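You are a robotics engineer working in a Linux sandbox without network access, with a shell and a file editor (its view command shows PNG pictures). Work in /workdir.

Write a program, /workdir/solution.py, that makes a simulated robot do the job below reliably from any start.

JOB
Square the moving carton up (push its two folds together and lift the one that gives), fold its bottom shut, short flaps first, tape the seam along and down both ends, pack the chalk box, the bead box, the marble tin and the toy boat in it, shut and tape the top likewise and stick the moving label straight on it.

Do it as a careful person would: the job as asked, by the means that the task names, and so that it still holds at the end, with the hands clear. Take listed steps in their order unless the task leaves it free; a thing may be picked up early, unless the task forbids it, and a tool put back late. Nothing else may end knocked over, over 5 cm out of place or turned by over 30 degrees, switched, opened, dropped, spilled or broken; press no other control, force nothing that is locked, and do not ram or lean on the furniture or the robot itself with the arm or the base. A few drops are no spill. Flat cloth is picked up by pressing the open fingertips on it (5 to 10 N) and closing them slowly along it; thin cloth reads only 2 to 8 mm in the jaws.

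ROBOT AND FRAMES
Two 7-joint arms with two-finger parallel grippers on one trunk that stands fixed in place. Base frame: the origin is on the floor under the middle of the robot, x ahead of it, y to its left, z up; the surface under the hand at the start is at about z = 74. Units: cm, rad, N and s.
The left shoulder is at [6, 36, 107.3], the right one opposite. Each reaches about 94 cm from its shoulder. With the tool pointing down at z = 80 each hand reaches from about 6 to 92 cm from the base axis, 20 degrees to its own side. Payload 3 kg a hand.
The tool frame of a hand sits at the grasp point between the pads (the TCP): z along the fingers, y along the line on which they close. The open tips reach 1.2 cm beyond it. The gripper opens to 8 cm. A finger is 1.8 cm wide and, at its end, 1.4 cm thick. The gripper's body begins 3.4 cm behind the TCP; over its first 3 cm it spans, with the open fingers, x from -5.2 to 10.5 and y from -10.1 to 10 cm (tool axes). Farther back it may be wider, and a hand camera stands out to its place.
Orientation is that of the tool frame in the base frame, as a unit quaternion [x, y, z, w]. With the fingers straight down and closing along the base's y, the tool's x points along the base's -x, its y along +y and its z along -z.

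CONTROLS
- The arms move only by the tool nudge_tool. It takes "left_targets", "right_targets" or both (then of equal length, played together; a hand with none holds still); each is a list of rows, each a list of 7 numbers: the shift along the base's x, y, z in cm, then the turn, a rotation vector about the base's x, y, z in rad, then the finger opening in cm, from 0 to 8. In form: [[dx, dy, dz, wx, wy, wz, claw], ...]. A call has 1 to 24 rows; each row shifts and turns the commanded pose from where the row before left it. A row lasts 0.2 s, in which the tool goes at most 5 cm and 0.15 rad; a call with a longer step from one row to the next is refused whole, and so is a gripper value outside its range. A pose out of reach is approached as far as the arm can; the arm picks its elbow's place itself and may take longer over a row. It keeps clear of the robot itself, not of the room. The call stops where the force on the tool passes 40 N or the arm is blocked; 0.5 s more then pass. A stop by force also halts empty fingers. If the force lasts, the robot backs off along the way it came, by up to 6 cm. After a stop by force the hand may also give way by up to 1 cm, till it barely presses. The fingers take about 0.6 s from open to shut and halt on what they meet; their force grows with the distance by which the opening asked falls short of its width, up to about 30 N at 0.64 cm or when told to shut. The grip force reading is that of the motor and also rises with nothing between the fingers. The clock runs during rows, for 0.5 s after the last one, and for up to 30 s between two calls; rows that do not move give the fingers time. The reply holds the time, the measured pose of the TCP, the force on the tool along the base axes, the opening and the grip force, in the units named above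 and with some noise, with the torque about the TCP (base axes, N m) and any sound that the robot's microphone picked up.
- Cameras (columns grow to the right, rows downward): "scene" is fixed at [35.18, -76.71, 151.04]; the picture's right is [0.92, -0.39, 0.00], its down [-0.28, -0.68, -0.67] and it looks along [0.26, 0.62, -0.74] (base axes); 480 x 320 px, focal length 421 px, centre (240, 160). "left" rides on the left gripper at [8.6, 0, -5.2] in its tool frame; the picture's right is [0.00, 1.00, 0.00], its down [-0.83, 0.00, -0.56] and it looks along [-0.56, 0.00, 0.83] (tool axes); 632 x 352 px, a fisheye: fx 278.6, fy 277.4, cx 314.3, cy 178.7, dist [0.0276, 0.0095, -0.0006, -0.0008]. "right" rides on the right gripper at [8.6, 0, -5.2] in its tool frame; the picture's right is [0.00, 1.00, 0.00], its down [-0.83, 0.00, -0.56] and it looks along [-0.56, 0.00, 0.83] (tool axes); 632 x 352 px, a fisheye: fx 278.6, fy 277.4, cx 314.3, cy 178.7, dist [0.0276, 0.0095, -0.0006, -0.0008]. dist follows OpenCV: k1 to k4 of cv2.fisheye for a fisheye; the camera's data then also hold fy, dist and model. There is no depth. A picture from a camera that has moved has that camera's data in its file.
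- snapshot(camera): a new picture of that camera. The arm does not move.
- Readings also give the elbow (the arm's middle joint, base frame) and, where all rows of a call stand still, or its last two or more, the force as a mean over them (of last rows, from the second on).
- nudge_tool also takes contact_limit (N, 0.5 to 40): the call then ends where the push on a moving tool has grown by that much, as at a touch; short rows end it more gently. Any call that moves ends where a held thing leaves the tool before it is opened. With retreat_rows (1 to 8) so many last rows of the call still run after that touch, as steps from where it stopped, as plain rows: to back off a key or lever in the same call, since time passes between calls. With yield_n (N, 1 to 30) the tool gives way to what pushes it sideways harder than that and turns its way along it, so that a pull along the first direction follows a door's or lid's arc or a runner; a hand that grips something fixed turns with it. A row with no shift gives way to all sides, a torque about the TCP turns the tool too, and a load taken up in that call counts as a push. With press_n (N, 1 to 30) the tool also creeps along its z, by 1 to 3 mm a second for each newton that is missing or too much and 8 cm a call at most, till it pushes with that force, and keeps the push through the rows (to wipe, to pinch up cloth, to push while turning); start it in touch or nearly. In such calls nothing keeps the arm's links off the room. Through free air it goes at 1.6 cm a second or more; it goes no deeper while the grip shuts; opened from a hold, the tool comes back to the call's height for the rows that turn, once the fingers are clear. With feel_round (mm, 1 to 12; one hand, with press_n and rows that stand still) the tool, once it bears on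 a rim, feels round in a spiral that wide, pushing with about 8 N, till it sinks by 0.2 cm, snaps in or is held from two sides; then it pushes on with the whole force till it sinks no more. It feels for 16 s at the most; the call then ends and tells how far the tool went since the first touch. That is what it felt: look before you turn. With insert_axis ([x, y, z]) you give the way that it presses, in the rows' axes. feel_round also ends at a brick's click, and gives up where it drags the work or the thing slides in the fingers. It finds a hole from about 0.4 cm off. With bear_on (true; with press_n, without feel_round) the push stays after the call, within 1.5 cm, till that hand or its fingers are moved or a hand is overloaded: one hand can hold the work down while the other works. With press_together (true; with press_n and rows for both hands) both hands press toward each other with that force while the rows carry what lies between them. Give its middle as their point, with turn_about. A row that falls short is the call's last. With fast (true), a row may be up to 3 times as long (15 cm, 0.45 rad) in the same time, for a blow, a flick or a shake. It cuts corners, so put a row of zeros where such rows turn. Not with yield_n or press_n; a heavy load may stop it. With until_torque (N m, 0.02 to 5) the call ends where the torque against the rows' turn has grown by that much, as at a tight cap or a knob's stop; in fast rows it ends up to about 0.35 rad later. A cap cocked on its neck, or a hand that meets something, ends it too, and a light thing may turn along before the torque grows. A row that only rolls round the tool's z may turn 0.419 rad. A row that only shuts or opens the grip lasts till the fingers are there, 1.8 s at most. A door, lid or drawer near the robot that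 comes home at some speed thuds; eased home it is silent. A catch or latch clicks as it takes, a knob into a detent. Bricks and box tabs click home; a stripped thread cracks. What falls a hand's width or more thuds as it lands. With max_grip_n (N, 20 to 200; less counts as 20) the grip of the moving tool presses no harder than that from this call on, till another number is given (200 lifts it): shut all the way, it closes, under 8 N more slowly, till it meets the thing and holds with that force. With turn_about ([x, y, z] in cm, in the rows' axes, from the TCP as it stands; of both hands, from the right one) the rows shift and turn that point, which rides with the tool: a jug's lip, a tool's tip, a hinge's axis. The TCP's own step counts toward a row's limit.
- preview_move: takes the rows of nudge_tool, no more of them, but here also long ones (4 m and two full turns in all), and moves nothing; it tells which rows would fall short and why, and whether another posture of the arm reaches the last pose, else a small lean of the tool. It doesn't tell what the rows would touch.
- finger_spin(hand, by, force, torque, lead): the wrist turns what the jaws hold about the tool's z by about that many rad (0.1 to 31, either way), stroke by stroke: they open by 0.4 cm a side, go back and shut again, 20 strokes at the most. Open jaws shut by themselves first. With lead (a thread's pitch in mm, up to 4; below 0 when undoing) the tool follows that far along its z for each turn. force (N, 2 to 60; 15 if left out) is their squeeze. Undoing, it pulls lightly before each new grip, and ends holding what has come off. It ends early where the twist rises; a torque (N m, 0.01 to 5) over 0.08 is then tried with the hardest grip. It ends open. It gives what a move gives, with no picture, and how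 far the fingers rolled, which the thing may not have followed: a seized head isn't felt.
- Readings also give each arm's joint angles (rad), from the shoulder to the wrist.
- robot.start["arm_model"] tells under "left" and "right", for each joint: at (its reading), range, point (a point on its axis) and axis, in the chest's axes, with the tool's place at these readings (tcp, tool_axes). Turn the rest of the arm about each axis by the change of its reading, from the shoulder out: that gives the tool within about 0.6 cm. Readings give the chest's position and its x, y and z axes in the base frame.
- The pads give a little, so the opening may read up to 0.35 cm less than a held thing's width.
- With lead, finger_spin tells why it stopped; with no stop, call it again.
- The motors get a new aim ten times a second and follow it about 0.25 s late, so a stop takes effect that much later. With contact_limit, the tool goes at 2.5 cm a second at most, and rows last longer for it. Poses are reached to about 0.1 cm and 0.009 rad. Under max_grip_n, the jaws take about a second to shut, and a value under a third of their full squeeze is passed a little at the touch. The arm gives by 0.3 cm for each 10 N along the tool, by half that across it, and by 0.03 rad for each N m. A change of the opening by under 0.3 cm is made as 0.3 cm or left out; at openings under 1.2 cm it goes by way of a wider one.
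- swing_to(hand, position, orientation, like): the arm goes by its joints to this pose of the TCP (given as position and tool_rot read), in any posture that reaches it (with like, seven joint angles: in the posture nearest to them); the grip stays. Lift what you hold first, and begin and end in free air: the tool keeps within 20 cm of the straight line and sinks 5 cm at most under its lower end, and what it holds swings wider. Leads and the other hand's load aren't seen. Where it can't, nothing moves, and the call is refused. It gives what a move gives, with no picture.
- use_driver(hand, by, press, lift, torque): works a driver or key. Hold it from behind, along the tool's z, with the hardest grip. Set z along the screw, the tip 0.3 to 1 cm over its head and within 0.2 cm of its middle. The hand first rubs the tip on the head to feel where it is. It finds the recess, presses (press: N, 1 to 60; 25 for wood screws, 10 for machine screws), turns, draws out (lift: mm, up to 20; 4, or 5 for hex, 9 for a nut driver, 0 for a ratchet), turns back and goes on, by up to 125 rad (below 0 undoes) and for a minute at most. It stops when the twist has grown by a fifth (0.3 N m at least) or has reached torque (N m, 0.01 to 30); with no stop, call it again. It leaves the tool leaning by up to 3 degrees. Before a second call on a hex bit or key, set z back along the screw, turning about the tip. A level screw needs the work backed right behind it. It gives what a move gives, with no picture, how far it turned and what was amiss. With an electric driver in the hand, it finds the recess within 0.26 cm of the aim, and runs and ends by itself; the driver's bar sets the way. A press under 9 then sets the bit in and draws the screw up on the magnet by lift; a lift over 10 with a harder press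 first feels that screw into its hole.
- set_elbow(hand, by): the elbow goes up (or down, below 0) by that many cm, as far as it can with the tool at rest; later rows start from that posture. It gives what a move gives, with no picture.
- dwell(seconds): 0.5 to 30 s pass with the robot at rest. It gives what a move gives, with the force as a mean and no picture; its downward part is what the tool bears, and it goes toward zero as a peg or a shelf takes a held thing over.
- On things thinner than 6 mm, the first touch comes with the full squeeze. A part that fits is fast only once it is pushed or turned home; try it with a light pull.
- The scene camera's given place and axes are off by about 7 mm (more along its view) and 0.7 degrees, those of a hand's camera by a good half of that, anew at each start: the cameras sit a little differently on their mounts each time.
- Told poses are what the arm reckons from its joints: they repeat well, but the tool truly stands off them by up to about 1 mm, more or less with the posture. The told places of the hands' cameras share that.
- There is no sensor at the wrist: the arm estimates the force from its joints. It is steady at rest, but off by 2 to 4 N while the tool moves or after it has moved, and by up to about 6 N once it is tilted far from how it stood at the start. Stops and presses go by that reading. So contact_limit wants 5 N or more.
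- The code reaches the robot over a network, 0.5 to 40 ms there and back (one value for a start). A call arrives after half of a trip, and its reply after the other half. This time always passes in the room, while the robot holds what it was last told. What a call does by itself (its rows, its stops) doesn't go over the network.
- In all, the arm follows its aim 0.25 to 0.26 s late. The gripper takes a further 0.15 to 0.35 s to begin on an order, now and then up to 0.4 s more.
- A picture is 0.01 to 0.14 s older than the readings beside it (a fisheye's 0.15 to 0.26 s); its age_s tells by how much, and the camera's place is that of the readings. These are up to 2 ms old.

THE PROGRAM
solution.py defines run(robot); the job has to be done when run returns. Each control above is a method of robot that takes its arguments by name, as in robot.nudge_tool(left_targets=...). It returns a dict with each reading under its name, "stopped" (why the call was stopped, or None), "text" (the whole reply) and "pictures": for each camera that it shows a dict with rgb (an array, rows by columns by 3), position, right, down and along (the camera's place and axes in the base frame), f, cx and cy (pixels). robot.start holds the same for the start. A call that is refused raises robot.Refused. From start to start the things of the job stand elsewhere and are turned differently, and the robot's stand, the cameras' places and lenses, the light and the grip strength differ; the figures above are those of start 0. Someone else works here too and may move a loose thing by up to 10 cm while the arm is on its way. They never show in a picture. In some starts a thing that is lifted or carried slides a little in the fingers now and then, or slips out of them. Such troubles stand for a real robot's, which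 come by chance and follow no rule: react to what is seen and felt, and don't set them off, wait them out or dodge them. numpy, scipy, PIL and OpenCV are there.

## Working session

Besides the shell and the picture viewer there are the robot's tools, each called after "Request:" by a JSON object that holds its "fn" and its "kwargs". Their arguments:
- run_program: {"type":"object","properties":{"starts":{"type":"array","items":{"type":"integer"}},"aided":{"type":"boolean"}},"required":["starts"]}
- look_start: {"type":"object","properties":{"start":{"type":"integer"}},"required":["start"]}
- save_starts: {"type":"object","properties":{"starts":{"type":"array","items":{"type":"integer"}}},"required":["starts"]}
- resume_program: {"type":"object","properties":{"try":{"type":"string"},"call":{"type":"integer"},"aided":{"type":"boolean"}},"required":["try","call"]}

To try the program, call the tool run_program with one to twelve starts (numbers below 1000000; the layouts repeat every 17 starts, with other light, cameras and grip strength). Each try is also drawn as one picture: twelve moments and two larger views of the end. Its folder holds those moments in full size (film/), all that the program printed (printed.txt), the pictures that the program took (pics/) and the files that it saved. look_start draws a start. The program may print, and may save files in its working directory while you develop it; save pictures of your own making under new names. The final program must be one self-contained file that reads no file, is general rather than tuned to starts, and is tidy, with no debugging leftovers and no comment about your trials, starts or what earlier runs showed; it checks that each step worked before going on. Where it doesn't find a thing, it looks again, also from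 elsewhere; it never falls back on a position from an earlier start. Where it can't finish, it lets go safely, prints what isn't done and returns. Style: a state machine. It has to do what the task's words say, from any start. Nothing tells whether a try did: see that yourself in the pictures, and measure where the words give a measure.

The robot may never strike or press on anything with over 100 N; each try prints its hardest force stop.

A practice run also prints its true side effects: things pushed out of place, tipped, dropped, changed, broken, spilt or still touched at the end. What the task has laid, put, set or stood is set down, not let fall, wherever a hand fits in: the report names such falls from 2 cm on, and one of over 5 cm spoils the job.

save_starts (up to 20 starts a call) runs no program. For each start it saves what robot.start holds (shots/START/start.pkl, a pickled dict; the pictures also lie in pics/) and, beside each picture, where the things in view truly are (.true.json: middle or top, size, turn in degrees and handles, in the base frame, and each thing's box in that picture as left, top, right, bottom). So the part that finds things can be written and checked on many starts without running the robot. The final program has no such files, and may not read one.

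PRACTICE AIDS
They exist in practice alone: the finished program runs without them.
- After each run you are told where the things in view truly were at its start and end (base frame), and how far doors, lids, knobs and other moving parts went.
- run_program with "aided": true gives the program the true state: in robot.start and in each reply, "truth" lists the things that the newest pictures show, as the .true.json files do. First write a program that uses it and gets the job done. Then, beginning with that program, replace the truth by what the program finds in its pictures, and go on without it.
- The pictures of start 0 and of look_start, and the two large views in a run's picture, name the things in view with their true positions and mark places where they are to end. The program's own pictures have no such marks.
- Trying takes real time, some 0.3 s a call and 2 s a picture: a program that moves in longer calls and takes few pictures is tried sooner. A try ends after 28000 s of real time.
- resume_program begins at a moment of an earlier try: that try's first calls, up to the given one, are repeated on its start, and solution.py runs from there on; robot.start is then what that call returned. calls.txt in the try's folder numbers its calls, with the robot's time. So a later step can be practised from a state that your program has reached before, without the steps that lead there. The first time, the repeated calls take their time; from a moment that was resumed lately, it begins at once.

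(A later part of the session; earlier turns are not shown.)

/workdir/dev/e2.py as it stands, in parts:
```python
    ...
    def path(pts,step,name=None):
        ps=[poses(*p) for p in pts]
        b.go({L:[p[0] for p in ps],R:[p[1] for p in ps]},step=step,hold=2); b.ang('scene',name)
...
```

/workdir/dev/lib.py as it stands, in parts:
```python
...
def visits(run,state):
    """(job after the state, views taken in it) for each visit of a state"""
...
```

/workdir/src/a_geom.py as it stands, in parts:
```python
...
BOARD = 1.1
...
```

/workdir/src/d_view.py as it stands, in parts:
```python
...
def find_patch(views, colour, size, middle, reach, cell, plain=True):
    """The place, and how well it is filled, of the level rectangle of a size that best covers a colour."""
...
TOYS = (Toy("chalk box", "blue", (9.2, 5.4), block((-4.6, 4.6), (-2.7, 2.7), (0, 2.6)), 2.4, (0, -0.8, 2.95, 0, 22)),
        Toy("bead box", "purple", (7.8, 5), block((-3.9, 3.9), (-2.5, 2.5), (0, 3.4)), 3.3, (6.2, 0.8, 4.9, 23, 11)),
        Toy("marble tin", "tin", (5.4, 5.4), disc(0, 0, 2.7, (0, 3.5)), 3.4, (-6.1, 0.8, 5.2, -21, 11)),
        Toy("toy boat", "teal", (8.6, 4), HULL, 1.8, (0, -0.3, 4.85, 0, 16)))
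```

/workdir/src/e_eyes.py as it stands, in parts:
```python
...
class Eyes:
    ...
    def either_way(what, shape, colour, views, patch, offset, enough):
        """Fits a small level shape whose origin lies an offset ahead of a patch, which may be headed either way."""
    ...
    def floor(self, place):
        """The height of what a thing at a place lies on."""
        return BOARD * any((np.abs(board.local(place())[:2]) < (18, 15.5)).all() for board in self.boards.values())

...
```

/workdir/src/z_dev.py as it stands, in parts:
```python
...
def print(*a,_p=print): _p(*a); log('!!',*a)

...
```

```bash
cd /workdir; sed -n 351,710p src/p_job.py
```

```text
        arms.move(together([clamping(*last, squeeze), clamping(*last, -0.5)]), step=0.2)
        self.box = last[0]
        arms.move(together([clamping(*last, -3, 3), clamping(*last, -6, 20)]), strict=False)

    def put_back(self):
        """Returns a carton that has been moved to the place where the arms can tape it."""
        box, work, height = self.box, self.work, 12.5 if self.bottom_up else 7.4
        self.carry((box, height, 180), [(box, height + 1, 180), (work, height + 1, 180)], (work, height, 180))
        return "check_open"

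    def straddling(self, height, aside=0.0):
        """The left hand's pose with a finger on each long flap."""
        box = self.box
        return touching(box(8, aside, self.rim + CARD + height), leaning(box.a, 25), vec(0.9, 0, 1.2), 8)

    def fold_long(self):
        """The right hand holds the short flaps till the first long flap covers them; the left ends up holding all."""
        arms, box = self.arms, self.box
        flap, along = {LEFT: 2, RIGHT: 0}, {LEFT: 0, RIGHT: -6.5}
        first = {hand: min(0, self.flaps[flap[hand]]) - 3 for hand in HANDS}

        def at(hand, angle):
            return folding(*self.crease(flap[hand], along[hand]), angle, np.interp(angle, [0, 60, 100], [6.9, 6, 5.6]),
                           np.interp(angle, [0, 60], [0, 28]))

        def beside(hand, height):
            return raised(at(hand, first[hand]), height * UP - 2 * SIDE[hand] * box.b)

        def holding(height):
            return box(0, 4.3, self.rim + 1.2 + height), leaning(box.b), 8

        arms.enter({LEFT: [beside(LEFT, 12), at(LEFT, 0), at(LEFT, 92)], RIGHT: [holding(14), at(RIGHT, 92)]})
        arms.move({LEFT: [beside(LEFT, 3)], RIGHT: [holding(5)]})
        self.confirm_box(HANDS)
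        arms.move({LEFT: [beside(LEFT, 0)], RIGHT: [holding(-0.5)]}, step=1.2)
        arms.move({LEFT: [at(LEFT, angle) for angle in steps(first[LEFT], 65, 9)]}, step=1.2)
        arms.move({RIGHT: [raised(arms.aim[RIGHT], 4 * UP + 1.5 * box.b), raised(holding(10), 4 * box.b),
                           beside(RIGHT, 8), beside(RIGHT, 0)]}, step=3)
        arms.move({LEFT: [at(LEFT, angle) for angle in steps(65, 94, 9)]}, step=1.2)
        arms.move({RIGHT: [at(RIGHT, angle) for angle in steps(first[RIGHT], 94, 9)]}, step=1.2, hold=2)
        arms.move({LEFT: [raised(arms.aim[LEFT], 4 * UP - 2 * box.b),
                          raised(arms.aim[LEFT], 13 * UP - 4 * box.b + 8 * box.a)]}, step=2.5)
        return "hold_shut"

    def hold_shut(self):
        arms, self.flaps, self.taped = self.arms, vec(*SHUT), False
        arms.enter({LEFT: [self.straddling(13, -1.5), self.straddling(0)]}, TABLE + self.rim + 9)
        arms.move({LEFT: [self.straddling(7.5, -1.5)]})
        arms.move({LEFT: [self.straddling(3, -1.5), self.straddling(1)]}, step=1)
        arms.move({LEFT: [self.straddling(-0.4)]}, step=0.3)
        arms.move({RIGHT: [raised(arms.aim[RIGHT], 3 * UP), raised(arms.aim[RIGHT], 12 * UP - 6 * self.box.a)]},
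                  strict=False)
        if not self.see_box([RIGHT], [(-24, 90), (90,)] * 2) or min(self.flaps) < 60:
            raise Trouble("the flaps are not held shut")
        return "take_gun"

    def take_gun(self):
        arms, eyes = self.arms, self.eyes
        if arms.load:
            return "return_gun"

        def grip(place, height=0.0):
            return (*compose(place.pose(eyes.gun_height(place) + height), GUN_GRIP), 7)

        gun = self.gun or Place(eyes.boards["brown"].x - 5, eyes.boards["brown"].y + 5, 0)
        if arms.lost is not None:
            gun = Place(*arms.lost[:2], gun.yaw)
        arms.enter({RIGHT: [grip(gun, 24), grip(gun)]})
        gun = eyes.gun(gun, 26)
        arms.enter({RIGHT: [grip(gun, 24), grip(gun)]})
        posture = arms.joints(RIGHT)
        arms.move({RIGHT: [withdrawn(grip(gun), 9)]})
        gun = eyes.gun(gun, 20)
        arms.move({RIGHT: [withdrawn(grip(gun), 9), withdrawn(grip(gun), 5)]})
        arms.move({RIGHT: [grip(gun)]}, step=0.5, contact_limit=12)
        eyes.confirm("tape gun", [RIGHT], partial(level, GUN, eyes.gun_height(gun)), "red", gun.values)
        arms.grip({RIGHT: 0}, hold=3)
        if not 1.6 < arms.opening(RIGHT) < 2.8:
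            raise Trouble("the tape gun's handle is not between the fingers")
        self.gun = gun if arms.lost is None else self.gun
        arms.load, arms.lost, self.held = RIGHT, None, inverse(GUN_GRIP)
        arms.move({RIGHT: [grip(gun, height)[:2] for height in (1, 4)]}, step=3)
        arms.glide(RIGHT, [grip(gun, height)[:2] for height in (13, 24)], posture)
        self.held = eyes.gun_in_hand()
        return "return_gun" if self.taped else "aim_gun"

    def rolling(self, a, z, tilt):
        """The right hand's pose with the roller over the seam at a height, the gun's handle tilted forward."""
        box = self.box
        axes = turn(box.b, tilt) @ np.column_stack([-UP, -box.a, box.b])
        return compose((box(a, 0, self.rim + CARD + z) - axes @ ROLLER, axes), inverse(self.held))

    def seam_postures(self):
        """The right arm's postures before the first wall and where the roller comes down on the top."""
        lead, rest = (dense([self.rolling(*stage) for stage in stages], 2.5, 0.1) for stages in (
            [*BEFORE_WALL, *((-12.3, *stage) for stage in UP_WALL), *OVER_EDGE],
            [*((a, 1, tilt) for a, tilt in ALONG_SEAM), *ROUND_EDGE, (12.3, -TAB, 77), (12.4, -TAB, 30)]))
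        path = joint_path(RIGHT, lead + rest)
        if path is None:
            raise Trouble("the right arm cannot follow the seam")
        return path[0], path[len(lead) - 1]

    def aim_gun(self):
        self.arms.route(RIGHT, self.seam_postures()[0], max(92, TABLE + self.rim + 4.3), GUN_POINTS)
        self.held = self.eyes.gun_in_hand()
        self.arms.move({RIGHT: [self.rolling(*stage) for stage in BEFORE_WALL[1:]]}, step=3, hold=3)
        return "tape"

    def tape(self):
        """One strip up the first end, along the seam and down the other end, while the left hand holds the carton.

        Once the tape has stuck there is no way back, so a move that ends early does not end the strip.
        """
        arms, box, posture, self.taped = self.arms, self.box, self.seam_postures()[1], True

        def roll(stages, step=2.0):
            arms.move({RIGHT: [self.rolling(*stage) for stage in stages]}, step, 0.08, 2, False)

        def pressing(b, height):
            return touching(box(6, b, self.rim + CARD + height), leaning(-box.b, 28), vec(0.9, 0, 1.2), 6)

        a = BEFORE_WALL[-1][0] + arms.feel(RIGHT, box.a, 5.5, 2.25) + 0.1
        roll([(a, *stage) for stage in UP_WALL], 0.6)
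        arms.glide(RIGHT, [self.rolling(*stage) for stage in OVER_EDGE], posture)
        z = 2 - arms.feel(RIGHT, -UP, 6, 1.75)
        roll([(a, z, tilt) for a, tilt in ALONG_SEAM[:2]], 1)
        arms.move({LEFT: [self.straddling(4), raised(self.straddling(4), 4 * box.a - 5 * box.b), pressing(-11, 3)]})
        roll([(a, z, tilt) for a, tilt in ALONG_SEAM[2:]], 1)
        roll(ROUND_EDGE)
        arms.move({LEFT: [pressing(-6.7, 2), pressing(-6.7, 1)]}, strict=False)
        arms.move({LEFT: [pressing(-6.7, -0.6)]}, step=0.3, hold=2, strict=False)
        a, free = ROUND_EDGE[-1][0], [arms.force(RIGHT)]
        for most, z in ((2, -2.5), (0.75, -3.7), (0.5, -TAB)):
            a -= arms.feel(RIGHT, -box.a, 4, most, free)
            roll([(a, z, 77)], 0.6)
        roll([(a + 0.4, -TAB, tilt) for tilt in (60, 45, 35, 28)])
        roll([(a + 3, -TAB, 28), (20, -4, 28)], 1.5)
        arms.move({LEFT: [pressing(-8, 4), raised(pressing(-20, 10), 14 * box.a)],
                   RIGHT: [self.rolling(20, -4, 28), self.rolling(20, 8, 28)]}, strict=False)
        arms.move({RIGHT: [self.rolling(0, 9, 10)]}, strict=False)
        return "return_gun"

    def return_gun(self):
        arms = self.arms

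        def above(height):
            return compose(self.gun.pose(self.eyes.gun_height(self.gun) + height), inverse(self.held))

        arms.enter({RIGHT: [above(22), above(0)]}, TABLE + self.rim + 4, GUN_POINTS)
        posture = arms.joints(RIGHT)
        with suppress(Trouble):
            self.held = self.eyes.gun_in_hand()
        arms.move({RIGHT: [above(3)]}, step=3)
        arms.move({RIGHT: [above(0.05)]}, step=0.4, strict=False, contact_limit=12)
        arms.load = None
        arms.grip({RIGHT: 7})
        arms.move({RIGHT: [withdrawn(arms.aim[RIGHT], 6)]})
        arms.glide(RIGHT, [above(15), above(24)], posture)
        gun = self.eyes.gun(self.gun, 20)
        if not gun.near(self.gun, 3, 15):
            arms.lost = gun()
            raise Trouble("the tape gun is not back in its place")
        return "check_seam" if self.taped else "take_gun"

    def check_seam(self):
        """A strip that falls short gets another one over it, twice at most."""
        self.see_box(HANDS, [(42, 90), (90,)] * 2)
        bare = self.eyes.untaped(self.box, self.rim + CARD)
        if not bare:
            self.done(BOTTOM if self.bottom_up else TOP)
        else:
            print("No tape is seen on the carton's " + " and ".join(bare))
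            if min(self.flaps) < 60:
                return "check_open"
            if self.visits["tape"] < 3:
                return "hold_shut"
            self.visits.clear()
        return "turn_over" if self.bottom_up else "take_label"

    def turn_over(self):
        """Rolls the carton over in the air."""
        box, aloft, work = self.box, Place(self.work.x + 6, self.work.y, 90), self.work
        self.carry((box, 10.6, 0), [(box, 15.6, 0), *((aloft, 21, roll) for roll in range(0, 181, 10)),
                                    (work, 12.4, 180), (work, 8.4, 180)], (work, 7.4, 180))
        self.bottom_up, self.flaps, self.taped = False, np.zeros(4), False
        return "check_open"

    def spread(self):
        """Bends two opposite flaps outward, so that the hand fits in; going together, they keep the carton still."""
        arms, long = self.arms, max(self.flaps[::2]) > -40
        flap = {LEFT: 2, RIGHT: 0} if long else {LEFT: 3, RIGHT: 1}

        def at(angle, height=0.0):
            return {hand: spreading(*self.crease(flap[hand], 0, height), angle,
                                    np.interp(angle, [0, 90, 130], [5.6, 5, 4.2]), np.interp(angle, [0, 90], [22, 10]))
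                    for hand in HANDS}

        first, last = -18 - np.clip(max(self.flaps[list(flap.values())]), 0, 40), 76 if self.bottom_up else 125
        bend, leave = [at(angle) for angle in steps(first, last, 9)], [at(last - 35), at(last - 70), at(last - 85, 9)]
        arms.enter(together([at(first, 9), *bend, *leave]))
        arms.move(together([at(first, 4)]), step=3)
        self.confirm_box(HANDS)
        arms.move(together(bend), step=1.3, hold=1)
        arms.move(together(leave), step=2.5)
        self.flaps[list(flap.values())] = -24 if self.bottom_up else -65
        return "check_open"

    def in_slot(self, toy, height=0.0):
        a, b, z, roll, lean = toy.slot
        return self.box(a, b, z + height), turn(self.box.b, -roll) @ leaning(-self.box.b, -lean)

    def holds(self, toy):
        return abs(self.arms.opening(LEFT) + 0.15 - toy.size[1]) < 0.5

    def take_toy(self):
        arms, eyes, toy = self.arms, self.eyes, self.toys[0]
        around = eyes.boards["yellow"] if arms.lost is None or self.visits["take_toy"] > 4 else Place(*arms.lost[:2], 0)
        arms.enter({RIGHT: [(self.box(-27, 0, 27), leaning(-self.box.a, 12), 0)],
                    LEFT: [(around(0, 0, 32) - 2 * Y, leaning(Y, -26), 8)]})
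        place = eyes.toy(toy, around, 30)

        def over(height, way):
            return (way(0, 0, eyes.floor(way) + toy.grip + height), leaning(way.a, -toy.slot[4]),
                    min(8, toy.size[1] + 2))

        def plan(way):
            return [over(12, way), over(0, way), over(19, way), self.in_slot(toy, 17), self.in_slot(toy)]

        oblong = toy.size[0] > toy.size[1]
        ways = [place.moved(yaw=yaw) for yaw in (0, 180)] if oblong else [Place(place.x, place.y, yaw) for yaw in (45, 90, 135)]
        way = max(ways, key=lambda way: min(0.4, best_ease(LEFT, plan(way))) - abs(wrap(way.yaw - 45)) / 1000)
        arms.enter({LEFT: plan(way)}, 88)
        place = eyes.toy(toy, place, 16)
        way = place.facing(way.yaw, 180 if oblong else 1)
        arms.move({LEFT: [over(9, way), over(4.5, way)]}, step=3)
        arms.move({LEFT: [over(0, way)]}, step=0.5, contact_limit=12)
        eyes.confirm(toy.name, [LEFT], partial(level, toy.slabs, eyes.floor(place)), toy.colour, place.values)
        arms.grip({LEFT: 0}, hold=2)
        if not self.holds(toy):
            raise Trouble("the %s is not between the fingers" % toy.name)
        arms.load, arms.lost, self.toy_place = LEFT, None, over(0, way)[:2]
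        arms.move({LEFT: [raised(self.toy_place, height * UP) for height in (2, 19)]}, step=3)
        return "pack_toy"

    def pack_toy(self):
        arms, toy = self.arms, self.toys[0]
        arms.enter({LEFT: [self.in_slot(toy, 17), self.in_slot(toy)]}, 90)
        self.box, self.shear, self.flaps = self.eyes.box(HANDS, False, [(*self.box.values, self.shear, *self.flaps)])
        arms.move({LEFT: [self.in_slot(toy, 12), self.in_slot(toy, 8)]}, step=2.5)
        self.confirm_box([RIGHT])
        if arms.move({LEFT: [self.in_slot(toy, 2)]}, step=0.5, strict=False, contact_limit=10):
            arms.move({LEFT: [self.in_slot(toy)]}, step=0.15, strict=False, contact_limit=6)
        if self.box.local(arms.pose(LEFT)[0])[2] > self.rim - 2:
            raise Trouble("the %s does not go into the carton" % toy.name)
        arms.load = None
        arms.grip({LEFT: toy.size[1] + 0.7}, hold=2)
        arms.move({LEFT: [self.in_slot(toy, 4), self.in_slot(toy, 17)]}, step=2)
        return "check_toy"

    def check_toy(self):
        arms, toy = self.arms, self.toys[0]
        if arms.load and self.holds(toy):
            return "pack_toy"
        arms.load = None
        arms.enter({LEFT: [(self.box(0, 0, 21), leaning(-self.box.b, -22), 8)]})
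        if self.eyes.packed(toy, self.box):
            self.done(PACKING + self.toys.pop(0).name)
            arms.lost = None
        return "take_toy" if self.toys else "check_open"

    def nipping(self, place, a, z, pitch, opening=0.0):
        """The right hand's pose with one finger over and one under the label, their tips at a place."""
        return (*compose((place(a, 0, z), turn(UP, place.yaw) @ turn(Y, pitch)), inverse(self.held)), opening)

    def take_label(self):
        """Nips the end that stands out from the feeder, and peels the label off."""
        arms, brown, self.held = self.arms, self.eyes.boards["brown"], inverse(LABEL_GRIP)
        if arms.load:
            return "stick_label"
        guess = Place(brown.x + 7, brown.y - 8, 0)
        arms.enter({RIGHT: [(guess(-8, 0, FEEDER + 9), leaning(X, -35), 4)]})
        label = self.eyes.label(RIGHT, guess, FEEDER)
        near = [self.nipping(label, NIP - back, FEEDER + z, 46, 4) for back, z in ((7, 7), (4, 0.8), (0, 0.8))]
        peel = [self.nipping(label, NIP + 0.45 * s, FEEDER + 0.8 + 0.83 * s, 46 + s) for s in (2, 6, 11, 16)]
        arms.enter({RIGHT: near + peel}, TABLE + FEEDER + 4)
        arms.move({RIGHT: near[1:2]}, step=1.5)
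        self.eyes.confirm("label", [RIGHT], partial(level, LABEL, FEEDER), "label", label.values)
        arms.move({RIGHT: near[2:]}, step=1.5, hold=1)
        arms.grip({RIGHT: 0}, hold=2)
        arms.load = RIGHT
        arms.move({RIGHT: peel + [raised(peel[-1], 6 * UP)]}, step=0.6)
        return "stick_label"

    def dabbing(self, spot, a, height, lean=0.0, opening=3.6):
        return touching(spot(a, 0, self.rim + CARD + height), leaning(spot.a, lean), vec(0.9 * (lean > 0), 0, 1.2), opening)

    def stick_label(self):
        """Lays the free end on a long flap; the left hand holds it there while the right one slides out."""
        arms, top = self.arms, self.rim + CARD
        self.see_box([LEFT])
        spot = self.box.moved(b=3.4)

        def laying(slope, height=0.0, back=0.0, opening=0):
            length = np.interp(slope, [10, 50], [9.45, 9.55])
            return self.nipping(spot, 5.7 - length * cos(slope) - back, top + length * sin(slope) + height,
                                np.interp(slope, [10, 50], [47, 41]), opening)

        arms.enter({LEFT: [self.dabbing(spot, 12, 11, 20), self.dabbing(spot, 4, 0, 33)],
                    RIGHT: [laying(50, 9), laying(50), laying(11), laying(11, 8, 8)]}, TABLE + top + 14)
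        arms.move({RIGHT: [laying(50, 3)]}, step=3, hold=3)
        try:
            self.held = self.eyes.label_in_hand()
        except Trouble:
            arms.load = arms.load if self.visits["stick_label"] < 3 else None
            raise
        self.confirm_box([LEFT])
        arms.move({RIGHT: [laying(50, 1.5), *map(laying, steps(50, 12, 8))]}, step=0.6)
        arms.move({LEFT: [self.dabbing(spot, 6, 3, 33), self.dabbing(spot, 4, 1, 33)]}, step=2)
        arms.move({LEFT: [self.dabbing(spot, 4, -0.3, 33)]}, step=0.25, hold=2)
        arms.load = None
        arms.grip({RIGHT: 1.3}, hold=2)
        arms.move({RIGHT: [laying(12, 0, 3.5, 1.3), laying(12, 2, 5.5, 1.3)]}, step=0.4, strict=False)
        arms.move({RIGHT: [laying(12, 14, 12, 1.3)], LEFT: [self.dabbing(spot, 4, 3, 33)]}, step=2, strict=False)
        return "press_label"

    def press_label(self):
        self.see_box(HANDS)
        arms, spot = self.arms, self.box.moved(b=3.4)
        arms.enter({LEFT: [self.dabbing(spot, a, height) for a, height in ((4.7, 12), (4.7, 0), (-4.7, 0))],
                    RIGHT: [raised(self.over_box(RIGHT), -14 * spot.a)]})
        arms.move({LEFT: [self.dabbing(spot, 4.7, 2)]})
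        for a in np.linspace(4.7, -4.7, 7):
            arms.move({LEFT: [self.dabbing(spot, a, height) for height in (1, 0.6, 0.3, 0, -0.3, -0.3, -0.3, -0.3, 1)]})
        arms.move({LEFT: [self.dabbing(spot, -4, 8)]})
        return "check_label"

    def check_label(self):
        if not self.see_box(HANDS):
            return "press_label"
        if not self.eyes.label(LEFT, self.box, self.rim + CARD).near(self.box.moved(b=3.4), 3, 7):
            print("The label does not lie straight on the top")
            return "give_up"
        self.done(LABELLING)
        return "give_up" if self.todo else None

    def give_up(self):
        """Sets down what is carried, lifts the hands clear and tells what is left."""
        arms = self.arms
        with suppress(Trouble, arms.robot.Refused):
            if arms.load == RIGHT and arms.opening(RIGHT) > 1:
                self.return_gun()
            elif arms.load == LEFT:
                arms.enter({LEFT: [raised(self.toy_place, 19 * UP), self.toy_place]})
                arms.move({LEFT: [self.toy_place]}, step=0.5, strict=False, contact_limit=8)
                arms.load = None
        self.draw_back(HANDS)
        print("Not done: " + ", ".join(self.todo))
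        return None
```

```bash
cd /workdir; cat src/z_dev.py dev/main.py dev/lib.py dev/reach.py dev/ed.py; cat dev/sum.sh dev/seg.sh
```

```text
# ---- dev only
import pickle, json, time, traceback
np.set_printoptions(precision=1, suppress=True, linewidth=220)
_log=open('log.txt','w')
def log(*a): _log.write(' '.join(str(x) for x in a)+'\n'); _log.flush()
TRUTH={}; NCALL=[0]; QUIET=[False]
def _f(v): return '['+' '.join('%.1f'%x for x in v)+']'
_call=Arms.call
def _logged(self,name,**kw):
    try: rep=_call(self,name,**kw)
    except Exception as e: log('REFUSED',name,e); raise
    NCALL[0]+=1
    if name=='snapshot':
        for t in rep.get('truth') or []: TRUTH[t['name']]=dict(t,n=NCALL[0])
        return rep
    if name=='preview_move':
        if 'short' in rep['text']: log('#%d preview'%NCALL[0],rep['text'][:220])
        return rep
    hs=[h for h in HANDS if h+'_targets' in kw or kw.get('hand')==h]
    ex=[l for l in rep['text'].split('\n') if not l.startswith(('t:','left_','right_','chest','left joints','right joints','stops so far'))]
    if not QUIET[0] or ex and not ex[0].startswith('heard'):
        log('#%d %.0fs%s'%(NCALL[0],rep['t'],' sw' if name=='swing_to' else ''),*['%s%s F%s o%.1f q%s'%(h[0].upper(),_f(self.pose(h)[0]),_f(self.force(h)),self.opening(h),_f(self.joints(h))) for h in hs],' | '.join(ex)[:200])
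    return rep
Arms.call=_logged
import sys
def _pic(self,cam,_o=Arms.picture):
    pic=_o(self,cam); tr=self.readings.get('truth'); name='%03d_%s_%s'%(NCALL[0],STATE[0],cam[0])
    pickle.dump({'pic':pic,'truth':tr,'state':{k:v for k,v in self.readings.items() if k.startswith(('left','right','t'))and k!='truth'}},open(name+'.pkl','wb')); cv2.imwrite(name+'.png',pic['rgb'][:,:,::-1]); return pic
Arms.picture=_pic; STATE=['']
def tell(*keys):
    for n,t in TRUTH.items():
        if any(k in n for k in keys) and t['n']>=NCALL[0]-1: log('   T',n,{k:v for k,v in t.items() if k in('centre','top','yaw','tilt','now','handles')})
def angles():
    c=TRUTH.get('moving carton'); i=TRUTH.get('moving carton inside'); new=lambda t:t and t['n']>=NCALL[0]-1
    log('   A',' '.join('%s=%.0f'%(''.join(w[0] for w in n.split()[2:]),t['now']) for n,t in sorted(TRUTH.items()) if 'now' in t and new(t) and abs(t['now'])>1.5), new(c) and (c['centre'],c['yaw'],c['tilt']), new(i) and i['top'])
def _settle(fits,*a,_o=settle,**k):
    r=_o(fits,*a,**k); log('   fit',*['%s %.2f'%(_f(f.values),f.agreement) for f in fits]); return r
settle=_settle
def _wrapeyes(name):
    o=getattr(Eyes,name)
    def w(self,*a,**k):
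        try: return o(self,*a,**k)
        finally: angles()
    setattr(Eyes,name,w)
for _n in ('calibrate','lying','box','confirm'): _wrapeyes(_n)
def _gih(self,_o=Eyes.gun_in_hand):
    r=_o(self); t=TRUTH.get('red tape gun')
    if t and t['n']>=NCALL[0]-1:
        g=compose(self.arms.pose(RIGHT),r); log('   gun err centre',_f(g[0]+g[1]@vec(5,1.67,0)-t['centre']),'handle',_f(g[0]+g[1]@vec(-4.4,0,0)-t['handles'][0]))
    return r
Eyes.gun_in_hand=_gih
def _gun(self,*a,_o=Eyes.gun):
    r=_o(self,*a); log('   gun centre',_f(r(5,1.67)),'%.1f'%r.yaw); tell('gun'); return r
Eyes.gun=_gun
def _toy(self,toy,*a,_o=Eyes.toy):
    r=_o(self,toy,*a); log('   toy',r and _f(r.values)); tell(toy.name); return r
Eyes.toy=_toy
def _pack(self,_o=Job.pack_toy):
    try: return _o(self)
    finally: tell('chalk','bead','tin','boat'); angles()
Job.pack_toy=_pack
def _look(self,*a,_o=Eyes.look):
    r=_o(self,*a)
    if 'label' in STATE[0]: tell('moving label')
    return r
Eyes.look=_look

def print(*a,_p=print): _p(*a); log('!!',*a)

def _conf(self,what,*a,_o=Eyes.confirm):
    log('   confirm',what,_f(a[3]))
    try: return _o(self,what,*a)
    finally:
        if 'carton' not in what: tell(what)
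Eyes.confirm=_conf

RENAME={'find_toy':'take_toy'}
def run(robot):
    import base64
    job=Job(robot); state='survey'
    for t in robot.start.get('truth') or []: TRUTH[t['name']]=dict(t,n=0)
    if CHECK:
        ck=pickle.loads(base64.b64decode(CHECK)); state=ck['state']; NCALL[0]=ck['n']; TRUTH.update(ck['truth'])
        un=lambda v:Place(*v[1:]) if isinstance(v,tuple) and len(v)==4 and isinstance(v[0],str) and v[0]=='Place' else {k:un(x) for k,x in v.items()} if isinstance(v,dict) else v
        job.__dict__.update(un(ck['job'])); job.visits=Counter(job.visits); job.arms.load,job.arms.lost=ck.get('load',(None,None)); job.toys=[t for t in TOYS if t.name in ck.get('toys',[t.name])]; state=RENAME.get(state,state); job.arms.aim,job.arms.claw=ck['aim'],ck['claw']; [job.eyes.cameras[h].__dict__.update(ck['cams'][h]) for h in HANDS]; job.eyes.__dict__.update(un(ck['eyes']))
    else: pickle.dump(robot.start,open('start.pkl','wb'))
    pk=lambda v:('Place',v.x,v.y,v.yaw) if isinstance(v,Place) else {k:pk(x) for k,x in v.items() if k not in('arms','eyes','toys')} if isinstance(v,dict) else v
    while state:
        STATE[0]=state; log('==',state,NCALL[0],'%.0fs'%job.arms.readings['t'])
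        pickle.dump(dict(toys=[t.name for t in job.toys],state=state,n=NCALL[0],truth=TRUTH,job=pk(job.__dict__),cams={h:c.__dict__ for h,c in job.eyes.cameras.items()},eyes=pk({k:v for k,v in job.eyes.__dict__.items() if k not in('cameras','first','fits','newest')}),aim=job.arms.aim,load=(job.arms.load,job.arms.lost),claw=job.arms.claw),open('ck_%03d_%s.pkl'%(NCALL[0],state),'wb'))
        if state==STOP or not hasattr(job,state): break
        try: state=job.step(state) if hasattr(job,'step') else getattr(job,state)()
        except Exception: log(traceback.format_exc()[-900:]); break
import glob,sys,os,pickle,json
exec(''.join(open(f).read() for f in sorted(glob.glob('/workdir/src/[a-y]_*.py'))))
np.set_printoptions(precision=1, suppress=True, linewidth=220)
def best(hand,poses):
    q=postures(hand,poses[0])
    if not len(q): return -9,None,None
    r,e=follow(hand,q,poses); i=np.argmax(r); return r[i],q[i],e[i]
def rd(f): return pickle.load(open(f,'rb'))
def cams(): return {h:Camera() for h in HANDS}
def view(f,C):
    d=rd(f); n=os.path.basename(f)[:-4]; h=LEFT if (n[-1]=='l' or n[0]=='l') else RIGHT; st=d['state']
    at=lambda h:(np.array(st[h+'_position']),Rotation.from_quat(st[h+'_tool_rot']).as_matrix(),st[h+'_opening']); v=View(C[h],d['pic'],at(h),at(OTHER[h])); v.truth={t['name']:t for t in d['truth'] or []}; v.state=st; v.file=f; v.hand=h; v.raw=d['pic']['rgb']
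    return v
def draw(v,fits,k=1):
    im=(v.raw*(.55+.45*v.free[...,None])).astype(np.uint8); im=cv2.resize(im,None,fx=k,fy=k,interpolation=cv2.INTER_CUBIC)
    for f in fits:
        for vv,index,shares,pix,nor,w in f.pairs:
            if vv is v:
                m=v.project(on_slabs(f.shape(*f.values),index,shares)); ok=(np.linalg.norm(m-pix,axis=1)<2.1)&(w>.25)
                for p,o in zip(m,ok): cv2.circle(im,tuple(int((x+.5)*k*16-8) for x in p),12,(0,255,0) if o else (255,0,0),-1,cv2.LINE_AA,4)
    return im
def layout(s):
    """all that is known of a layout at its start"""
    T={}
    fs=[f for k in range(s%17,400,17) for f in glob.glob('/workdir/shots/%d/pics/*.true.json'%k)]
    for f in fs:
        for t in json.load(open(f))['things']: T[t['name']]=t
    for k in range(s%17,400,17):
        for f in glob.glob('/workdir/runs/*_start%d/[lr][12].pkl'%k)+glob.glob('/workdir/runs/*_start%d/00?_survey*.pkl'%k):
            try:
                for t in rd(f)['truth'] or []: T.setdefault(t['name'],t)
            except Exception: pass
    return T
def show(ims,cols=2,scale=1):
    ims=[cv2.resize(i,None,fx=scale,fy=scale,interpolation=cv2.INTER_AREA if scale<1 else cv2.INTER_CUBIC) for i in ims]
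    H=max(i.shape[0] for i in ims); W=max(i.shape[1] for i in ims); out=np.zeros((-(-len(ims)//cols)*H,cols*W,3),np.uint8)
    for k,i in enumerate(ims): out[k//cols*H:k//cols*H+i.shape[0],k%cols*W:k%cols*W+i.shape[1]]=i if i.ndim==3 else i[...,None]
    cv2.imwrite('/workdir/tmp/m.png',out[...,::-1])
def start_of(f): return int(f.split('_start')[1].split('/')[0])
def runviews(d,pat='*'):
    """views of a run with the cameras as calibrated there"""
    d=glob.glob('/workdir/runs/%s*'%d)[0]; ck=rd(sorted(glob.glob(d+'/ck_*.pkl'))[-1]); C=cams()
    for h in HANDS: C[h].__dict__.update(ck['cams'][h])
    return [view(f,C) for f in sorted(glob.glob(d+'/[0-9]*_%s.pkl'%pat))]
def ortho(v,P,z,ar,br,res=20):
    A,B=np.meshgrid(np.arange(ar[0],ar[1],1/res),np.arange(br[1],br[0],-1/res))
    im=v.sample(v.raw,v.project(P(0,0,z)+A[...,None]*P.a+B[...,None]*P.b)).copy(); ov=im.copy()
    for a in range(int(np.ceil(ar[0])),int(ar[1])+1):
        x=int((a-ar[0])*res); cv2.line(ov,(x,0),(x,9999),(0,255,255),1)
        if a%2==0: cv2.putText(im,str(a),(x+1,10),0,.35,(0,0,255),1); cv2.putText(ov,str(a),(x+1,10),0,.35,(0,0,255),1)
    for b in range(int(np.ceil(br[0])),int(br[1])+1):
        y=int((br[1]-b)*res); cv2.line(ov,(0,y),(9999,y),(0,255,255),1)
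        if b%2==0: cv2.putText(im,str(b),(1,y-1),0,.35,(0,0,255),1); cv2.putText(ov,str(b),(1,y-1),0,.35,(0,0,255),1)
    return cv2.addWeighted(im,.8,ov,.2,0)
def job(run,state,k=0):
    ck=rd(sorted(glob.glob('runs/%s/ck_*_%s.pkl'%(run,state)))[k]); un=lambda v:Place(*v[1:]) if isinstance(v,tuple) and len(v)==4 and isinstance(v[0],str) else {k:un(x) for k,x in v.items()} if isinstance(v,dict) else v
    j=Job.__new__(Job); j.__dict__.update(un(ck['job'])); j.boards=un(ck['eyes'])['boards']; j.ck=ck; return j
num=lambda f:int(os.path.basename(f).split('_')[0 if os.path.basename(f)[0].isdigit() else 1])
def visits(run,state):
    """(job after the state, views taken in it) for each visit of a state"""
    d='/workdir/runs/'+run; cks=sorted(glob.glob(d+'/ck_*.pkl'),key=lambda f:(num(f),os.path.getmtime(f))); C=cams()
    for h in HANDS: C[h].__dict__.update(rd(cks[-1])['cams'][h])
    un=lambda v:Place(*v[1:]) if isinstance(v,tuple) and len(v)==4 and isinstance(v[0],str) else {k:un(x) for k,x in v.items()} if isinstance(v,dict) else v
    for a,b in zip(cks,cks[1:]+[None]):
        if a.endswith('_%s.pkl'%state):
            ck=rd(b or a); j=Job.__new__(Job); j.__dict__.update(un(ck['job'])); j.boards=un(ck['eyes'])['boards']; j.ck=ck
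            j.before=un(rd(a)['job'])
            yield j,[view(f,C) for f in sorted(glob.glob(d+'/[0-9]*_%s_?.pkl'%state),key=num) if num(a)<num(f)<=(num(b) if b else 1e9)]
exec(open('/workdir/dev/lib.py').read())
class MockArms:
    """records the poses asked for"""
    def __init__(s): s.aim={h:(vec(55,20*SIDE[h],108),leaning(-X)) for h in HANDS}; s.claw={h:8 for h in HANDS}; s.load=s.lost=None; s.seen=[]; s.n=0
    def move(s,ways,*a,**k):
        s.n+=1
        for h,w in ways.items():
            for p in w: s.seen.append((h,p,s.n,k.get('strict',True))); s.aim[h]=p[:2]; s.claw[h]=p[2] if len(p)>2 else s.claw[h]
        return True
    def enter(s,plans,*a): s.move({h:p[:1] for h,p in plans.items()})
    def grip(s,o,**k): s.claw.update(o)
    def pose(s,h): return s.aim[h]
    def opening(s,h): return s.wide
    def force(s,h): s.f=getattr(s,'f',0)+1; return 0*X if s.f<3 else SIDE[h]*20*Y
    def joints(s,h): return np.zeros(7)
    def glide(s,h,p,l): s.move({h:p})
    def feel(s,*a): return 1.2
    def route(s,*a): pass
class MockEyes:
    def __init__(s,j): s.j=j
    def box(s,h,b,g,*a,**k): return Place(*g[0][:3]),g[0][3],np.array(g[0][4:],float)
    def confirm(s,*a): pass
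    def gun_in_hand(s): return inverse(GUN_GRIP)
    def label_in_hand(s): return inverse(LABEL_GRIP)
    def packed(s,*a): return False
def stretch(h,pose):
    """cm that the wrist could still go outward, over the postures within the joints' limits"""
    q=postures(h,pose,80)
    q=q[(np.minimum(q-JOINT_LOW,JOINT_HIGH-q).min(1)>.05)] if len(q) else q
    if len(q): return 71.93-np.linalg.norm(forward(q)[3]-SHOULDER,axis=1).min()
    p,axes=mirrored(h,pose[:2]); w=p-SHOULDER-(axes@about_z(-np.linspace(JOINT_LOW[6],JOINT_HIGH[6],80)))@WRIST
    d=71.93-np.linalg.norm(w,axis=1).min()
    return d if d<0 else -0.01
def margins(work,off=(0,0,0),only=None):
    out={}
    for name,up,flaps,kw in (('square',1,(0,0,0,0),dict(shear=50)),('fold_short',1,(-22,0,-22,0),{}),('fold_long',1,(-24,57,-24,57),{}),('hold_shut',1,SHUT,{}),('tape',1,SHUT,{}),('turn_over',1,SHUT,{}),('put_back',1,(-24,57,-24,57),{}),
        ('spread',0,(0,0,0,0),{}),('spread2',0,(-65,0,-65,0),{}),*(('pack_toy%d'%i,0,(-65,)*4,dict(toys=[t])) for i,t in enumerate(TOYS)),('check_toy',0,(-65,)*4,{}),('fold_short0',0,(-65,)*4,{}),('fold_long0',0,(-65,57,-65,57),{}),('hold_shut0',0,SHUT,{}),('tape0',0,SHUT,{}),('stick_label',0,SHUT,{}),('press_label',0,SHUT,{})):
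        if only and name not in only: continue
        j=Job.__new__(Job); j.arms=MockArms(); j.arms.wide=.3; j.eyes=MockEyes(j); j.visits=Counter(); j.todo=[]; j.toys=list(TOYS); j.work=work; j.box=Place(*(np.array(work.values)+off)); j.bottom_up=bool(up); j.shear=90; j.flaps=np.array(flaps,float); j.__dict__.update(kw)
        j.held=inverse(LABEL_GRIP if 'label' in name else GUN_GRIP); j.seam_postures=lambda:(0,0)
        if name.startswith('hold'): j.arms.aim[RIGHT]=folding(*j.crease(0,-6.5),94,5.6,28)[:2]
        try: getattr(j,name.rstrip('0123'))()
        except Trouble as t: print(name,t)
        r=min((stretch(h,p),h[0],n) for h,p,n,strict in j.arms.seen if strict or name in('square',)); out[name]=r
    return out
def works():
    W={}
    for f in sorted(glob.glob('/workdir/runs/06*/ck_*_stand_up.pkl')):
        ck=rd(f); b={k:Place(*v[1:]) for k,v in ck['eyes']['boards'].items()}; e=Eyes.__new__(Eyes); e.boards=b; W[start_of(f)%17]=(Place(*ck['job']['work'][1:]),e)
    return dict(sorted(W.items()))
if __name__=='__main__':
    for k,(w,e) in works().items():
        m=margins(w); print(k,np.array(w.values),'front %.0f lane %.0f %.0f'%(e.front(),*e.lane()),*['%s:%.1f%s%d'%(n,*r) for n,r in m.items() if r[0]<3])
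def sub(f,a,b,n=1):
    f='/workdir/src/'+f+'.py'; s=open(f).read(); assert s.count(a)>=1,(f,a); open(f,'w').write(s.replace(a,b) if n==0 else s.replace(a,b,n))
def cut(f,a,b,new):
    f='/workdir/src/'+f+'.py'; s=open(f).read(); i=s.index(a); j=s.index(b,i) if b else len(s); open(f,'w').write(s[:i]+new+s[j:])
def add(f,new):
    open('/workdir/src/'+f+'.py','a').write(new)
#!/bin/bash
# sum.sh RUN : states, troubles and odd replies of each start
for d in /workdir/runs/$1_start*; do echo "--- $(basename $d): $(grep '^==' $d/log.txt | tail -1) last $(grep '^#' $d/log.txt | tail -1 | cut -d' ' -f1,2) snaps $(grep -c snap $d/log.txt)"; awk '/^==/{s=$2} /^!!|REFUSED|Error|stopped|out of reach|preview|slid|left the|thud|leant/{print "  " s ": " $0}' $d/log.txt | sed 's/ q\[[^]]*\]//g; s/ (the readings are.*//; s/, approached as far as the arm can//; s/ (1 is at the shoulder)//' | cut -c1-${W:-190} | head -${2:-10}; done
#!/bin/bash
# seg.sh RUN START STATE K [NSTATES]: the K-th visit of a state
awk -v s=$3 -v k=$4 -v m=${5:-1} '/^==/{if(p&&++c>=m)exit; if($2==s&&++n==k&&!p){p=1;c=0}} p' /workdir/runs/$1_start$2/log.txt | grep -v '^  File\|^      \|^Traceback' | sed "${Q:-s/ q\[[^]]*\]//g}; s/ (the readings are.*//; s/, approached as far as the arm can//; s/; the commanded pose.*//" | cut -c1-${W:-170}
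```

```bash
cd /workdir; cat > tmp/t1.py <<'E'
exec(open('/workdir/dev/lib.py').read())
toy=TOYS[2]
for d in sorted(glob.glob('runs/06[3-8]_start*')):
    run=os.path.basename(d)
    try: vs=list(visits(run,'take_toy'))
    except Exception as e: continue
    n=0
    for j,views in vs:
        if j.ck['toys'][:1]!=['marble tin'] or not views: continue
        n+=1
        if n>1: break
        e=Eyes.__new__(Eyes); e.boards=j.boards
        for v in views[:2]:
            t=v.truth.get('marble tin')
            out=[]
            for c in ('red','tin'):
                patch,f=find_patch([v],c,toy.size,j.boards['yellow'](0,0,BOARD+toy.grip),30,0.3,False)
                out.append('%s %s %.2f'%(c,np.array(patch.values[:2]),f))
                if c=='red':
                  for c2 in ('red','tin'):
                    try: r=Eyes.either_way('tin',partial(level,toy.slabs,e.floor(patch)),c2,[v],patch,0,0); out.append('%s ag %.2f err %.2f'%(c2,r.agreement,np.hypot(*(r.values[:2]-t['centre'][:2])) if t else -1))
                    except Trouble as x: out.append(str(x))
            print(run,os.path.basename(v.file),t and t['centre'],*out,sep=' | ')
E
python3 tmp/t1.py
```

```text
066_start51 | 572_take_toy_l.pkl | [63.0, 27.3, 76.8] | red [62.6 27.3] 0.30 | red ag 0.78 err 0.44 | tin ag 0.78 err 0.32 | tin [37.2 49.3] 0.62
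066_start51 | 575_take_toy_l.pkl | [63.0, 27.3, 76.8] | red [62.9 26.8] 0.49 | red ag 0.66 err 0.44 | tin ag 0.76 err 0.47 | tin [63.1 27.2] 0.47
066_start53 | 533_take_toy_l.pkl | [53.4, 37.1, 76.8] | red [52.5 38.2] 0.35 | red ag 0.83 err 0.86 | tin ag 0.79 err 0.95 | tin [29.4 59.5] 0.75
066_start53 | 536_take_toy_l.pkl | [53.4, 37.1, 76.8] | red [53.4 37.4] 0.49 | red ag 0.61 err 0.15 | tin ag 0.75 err 0.14 | tin [34.2 62.7] 0.72
066_start54 | 347_take_toy_l.pkl | [63.5, 43.0, 76.8] | red [63.3 43.2] 0.44 | red ag 0.90 err 0.34 | tin ag 0.90 err 0.41 | tin [37.4 65.2] 0.78
066_start54 | 350_take_toy_l.pkl | [63.5, 43.0, 76.8] | red [63.5 42.9] 0.48 | red ag 0.65 err 0.28 | tin ag 0.83 err 0.32 | tin [45.1 69. ] 0.68
068_start57 | 338_take_toy_l.pkl | [68.2, 30.8, 76.8] | red [68.  30.8] 0.38 | red ag 0.84 err 0.14 | tin ag 0.86 err 0.04 | tin [43.5 54.6] 0.83
068_start57 | 340_take_toy_l.pkl | [68.2, 30.8, 76.8] | red [38.9 62.6] 0.03 | red ag 0.00 err 44.48 | tin ag 0.03 err 45.31 | tin [42.1 58.1] 0.87
068_start58 | 494_take_toy_l.pkl | [53.9, 38.9, 76.8] | red [53.9 39.2] 0.49 | red ag 0.89 err 0.32 | tin ag 0.84 err 0.39 | tin [30.1 58. ] 0.73
068_start58 | 496_take_toy_l.pkl | [53.9, 38.9, 76.8] | red [53.6 39.1] 0.38 | red ag 0.85 err 0.13 | tin ag 0.82 err 0.19 | tin [30.1 59.1] 0.81
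068_start60 | 335_take_toy_l.pkl | [58.6, 27.7, 76.8] | red [58.1 28.2] 0.45 | red ag 0.90 err 0.57 | tin ag 0.88 err 0.62 | tin [34.5 49.7] 0.71
068_start60 | 337_take_toy_l.pkl | [58.6, 27.7, 76.8] | red [27.  14.4] 0.00 | red ag 0.00 err 36.40 | tin ag 0.00 err 36.40 | tin [34.6 52.2] 0.78
068_start61 | 330_take_toy_l.pkl | [60.8, 46.9, 76.8] | red [60.8 46.8] 0.44 | red ag 0.91 err 0.08 | tin ag 0.91 err 0.04 | tin [38.  67.3] 0.68
068_start61 | 332_take_toy_l.pkl | [60.8, 46.9, 76.8] | red [60.2 47.4] 0.24 | red ag 0.68 err 0.40 | tin ag 0.70 err 0.33 | tin [39.2 68.3] 0.78
```

```bash
cd /workdir; python3 dev/strips.py 068 2>&1 | cut -c1-220; for s in 55 56 69 57 60; do echo; W=200 dev/seg.sh 068 $s square 1 2 | grep -v '^#' ; done
```

```text
068_start57 z98 first 6: 2 5r 6 -2r | top . . rr | far -0/0 -1/-0 -1/-1 2/-0 4/0r 3/0r 5/0 7/1 4/1r 3/1S -2/0 | d [0.2 0.  1. ]
068_start58 z98 first 4: -0 1r 5 -3r | top . r rr | far 1/1 -0/0 1/-0 0/-2 2/1r 5/0 4/-1r 6/1 4/-0 5/1r 6/-0 2/-1S -3/-2 | d [ 0.5 -0.1  0.4]
068_start60 z99 first 4: -1 3 5r 0r | top . r rrr | far -0/-0 1/-0 1/-1 2/-1 4/0r 6/-1 3/1 6/1r 8/1 6/0r 3/-0S -0/-2 | d [ 0.7 -0.3  3. ]
068_start61 z99 first 5: 2 5r 7 -1r | top . . rr | far 0/-0 0/-1 1/-0 1/-0 1/-0 2/-0 4/0r 5/0 6/0r 5/1 4/1r 6/-0S 1/-0 | d [ 0.6 -0.6 -0.3]

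== square 89 119s
   fit [57.1 -2.8 131.2 52.7 8.9 -3.4 1.3 -3.6] 0.76
   A bw=128 lw=52 rw=52 ([50.0, -3.2, 86.6], -52.0, 90) [56.0, 1.6, 91.1]
== check_open 103 144s
   fit [58.0 -2.1 128.5 81.4 -19.9 -0.8 -20.8 1.7] 0.80
   fit [58.0 -2.1 128.5 81.3 -19.9 -0.9 -20.8 1.9] 0.80
   A bbf=-21 bw=97 fbf=-20 lw=83 rw=83 ([51.6, -6.1, 86.6], -51.0, 90) [57.5, -1.3, 91.1]

== square 86 114s
   fit [57.1 -9.9 125.7 54.3 10.2 -4.7 5.9 -3.7] 0.71
   A bw=128 lw=52 rw=52 ([50.0, -9.6, 86.7], -58.0, 90) [56.4, -5.6, 91.2]
== check_open 100 140s
   fit [58.0 -9.4 122.3 82.0 -19.4 7.2 -19.9 5.3] 0.93
   fit [58.0 -9.4 122.2 82.0 -19.3 -3.4 -20.1 5.5] 0.92
   A bbf=-21 bw=98 fbf=-20 lw=82 rw=82 ([51.1, -12.5, 86.6], -58.0, 90) [57.6, -8.4, 91.1]

== square 77 102s
   fit [62.9 -18.3 114.0 51.7 10.6 -4.6 2.1 -4.9] 0.68
   A bw=129 lw=51 rw=51 ([56.3, -16.5, 86.7], -69.0, 90) [63.4, -13.7, 91.1]
== check_open 91 125s
   fit [63.3 -13.0 113.3 79.2 -15.4 6.6 -13.2 -1.9] 0.88
   fit [63.3 -13.0 113.3 79.2 -15.5 6.6 -13.2 -1.9] 0.89
   A bbf=-14 bw=100 fbf=-16 lw=80 rw=80 ([55.8, -14.5, 86.6], -67.0, 90) [62.8, -11.4, 91.1]

== square 83 113s
   fit [57.6 -8.9 122.8 52.9 10.2 -2.8 -0.1 -0.8] 0.66
   A bw=127 lw=53 rw=53 ([50.1, -8.7, 86.7], -56.0, 90) [56.5, -4.4, 91.1]
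== check_open 97 139s
   fit [58.0 -7.3 123.6 88.7 -19.9 3.7 -20.3 -3.4] 0.91
   fit [58.0 -7.3 123.6 88.7 -20.0 -4.4 -20.3 -3.2] 0.88
   A bbf=-20 bw=91 fbf=-20 lw=89 rw=89 ([51.5, -11.4, 86.6], -56.0, 90) [57.9, -7.2, 91.1]

== square 78 108s
   fit [57.6 -12.3 119.8 53.6 0.6 -2.8 0.3 0.0] 0.91
   A bw=126 lw=54 rw=54 ([50.0, -11.8, 86.6], -60.0, 90) [56.6, -7.9, 91.1]
== check_open 92 134s
   fit [57.5 -10.5 120.5 87.9 -18.8 -2.9 -19.8 5.4] 0.91
   fit [57.5 -10.5 120.5 87.9 -18.8 -2.9 -20.1 5.8] 0.90
   A bbf=-20 bw=91 fbf=-20 lw=89 rw=89 ([50.8, -14.2, 86.6], -59.0, 90) [57.4, -10.3, 91.1]
```

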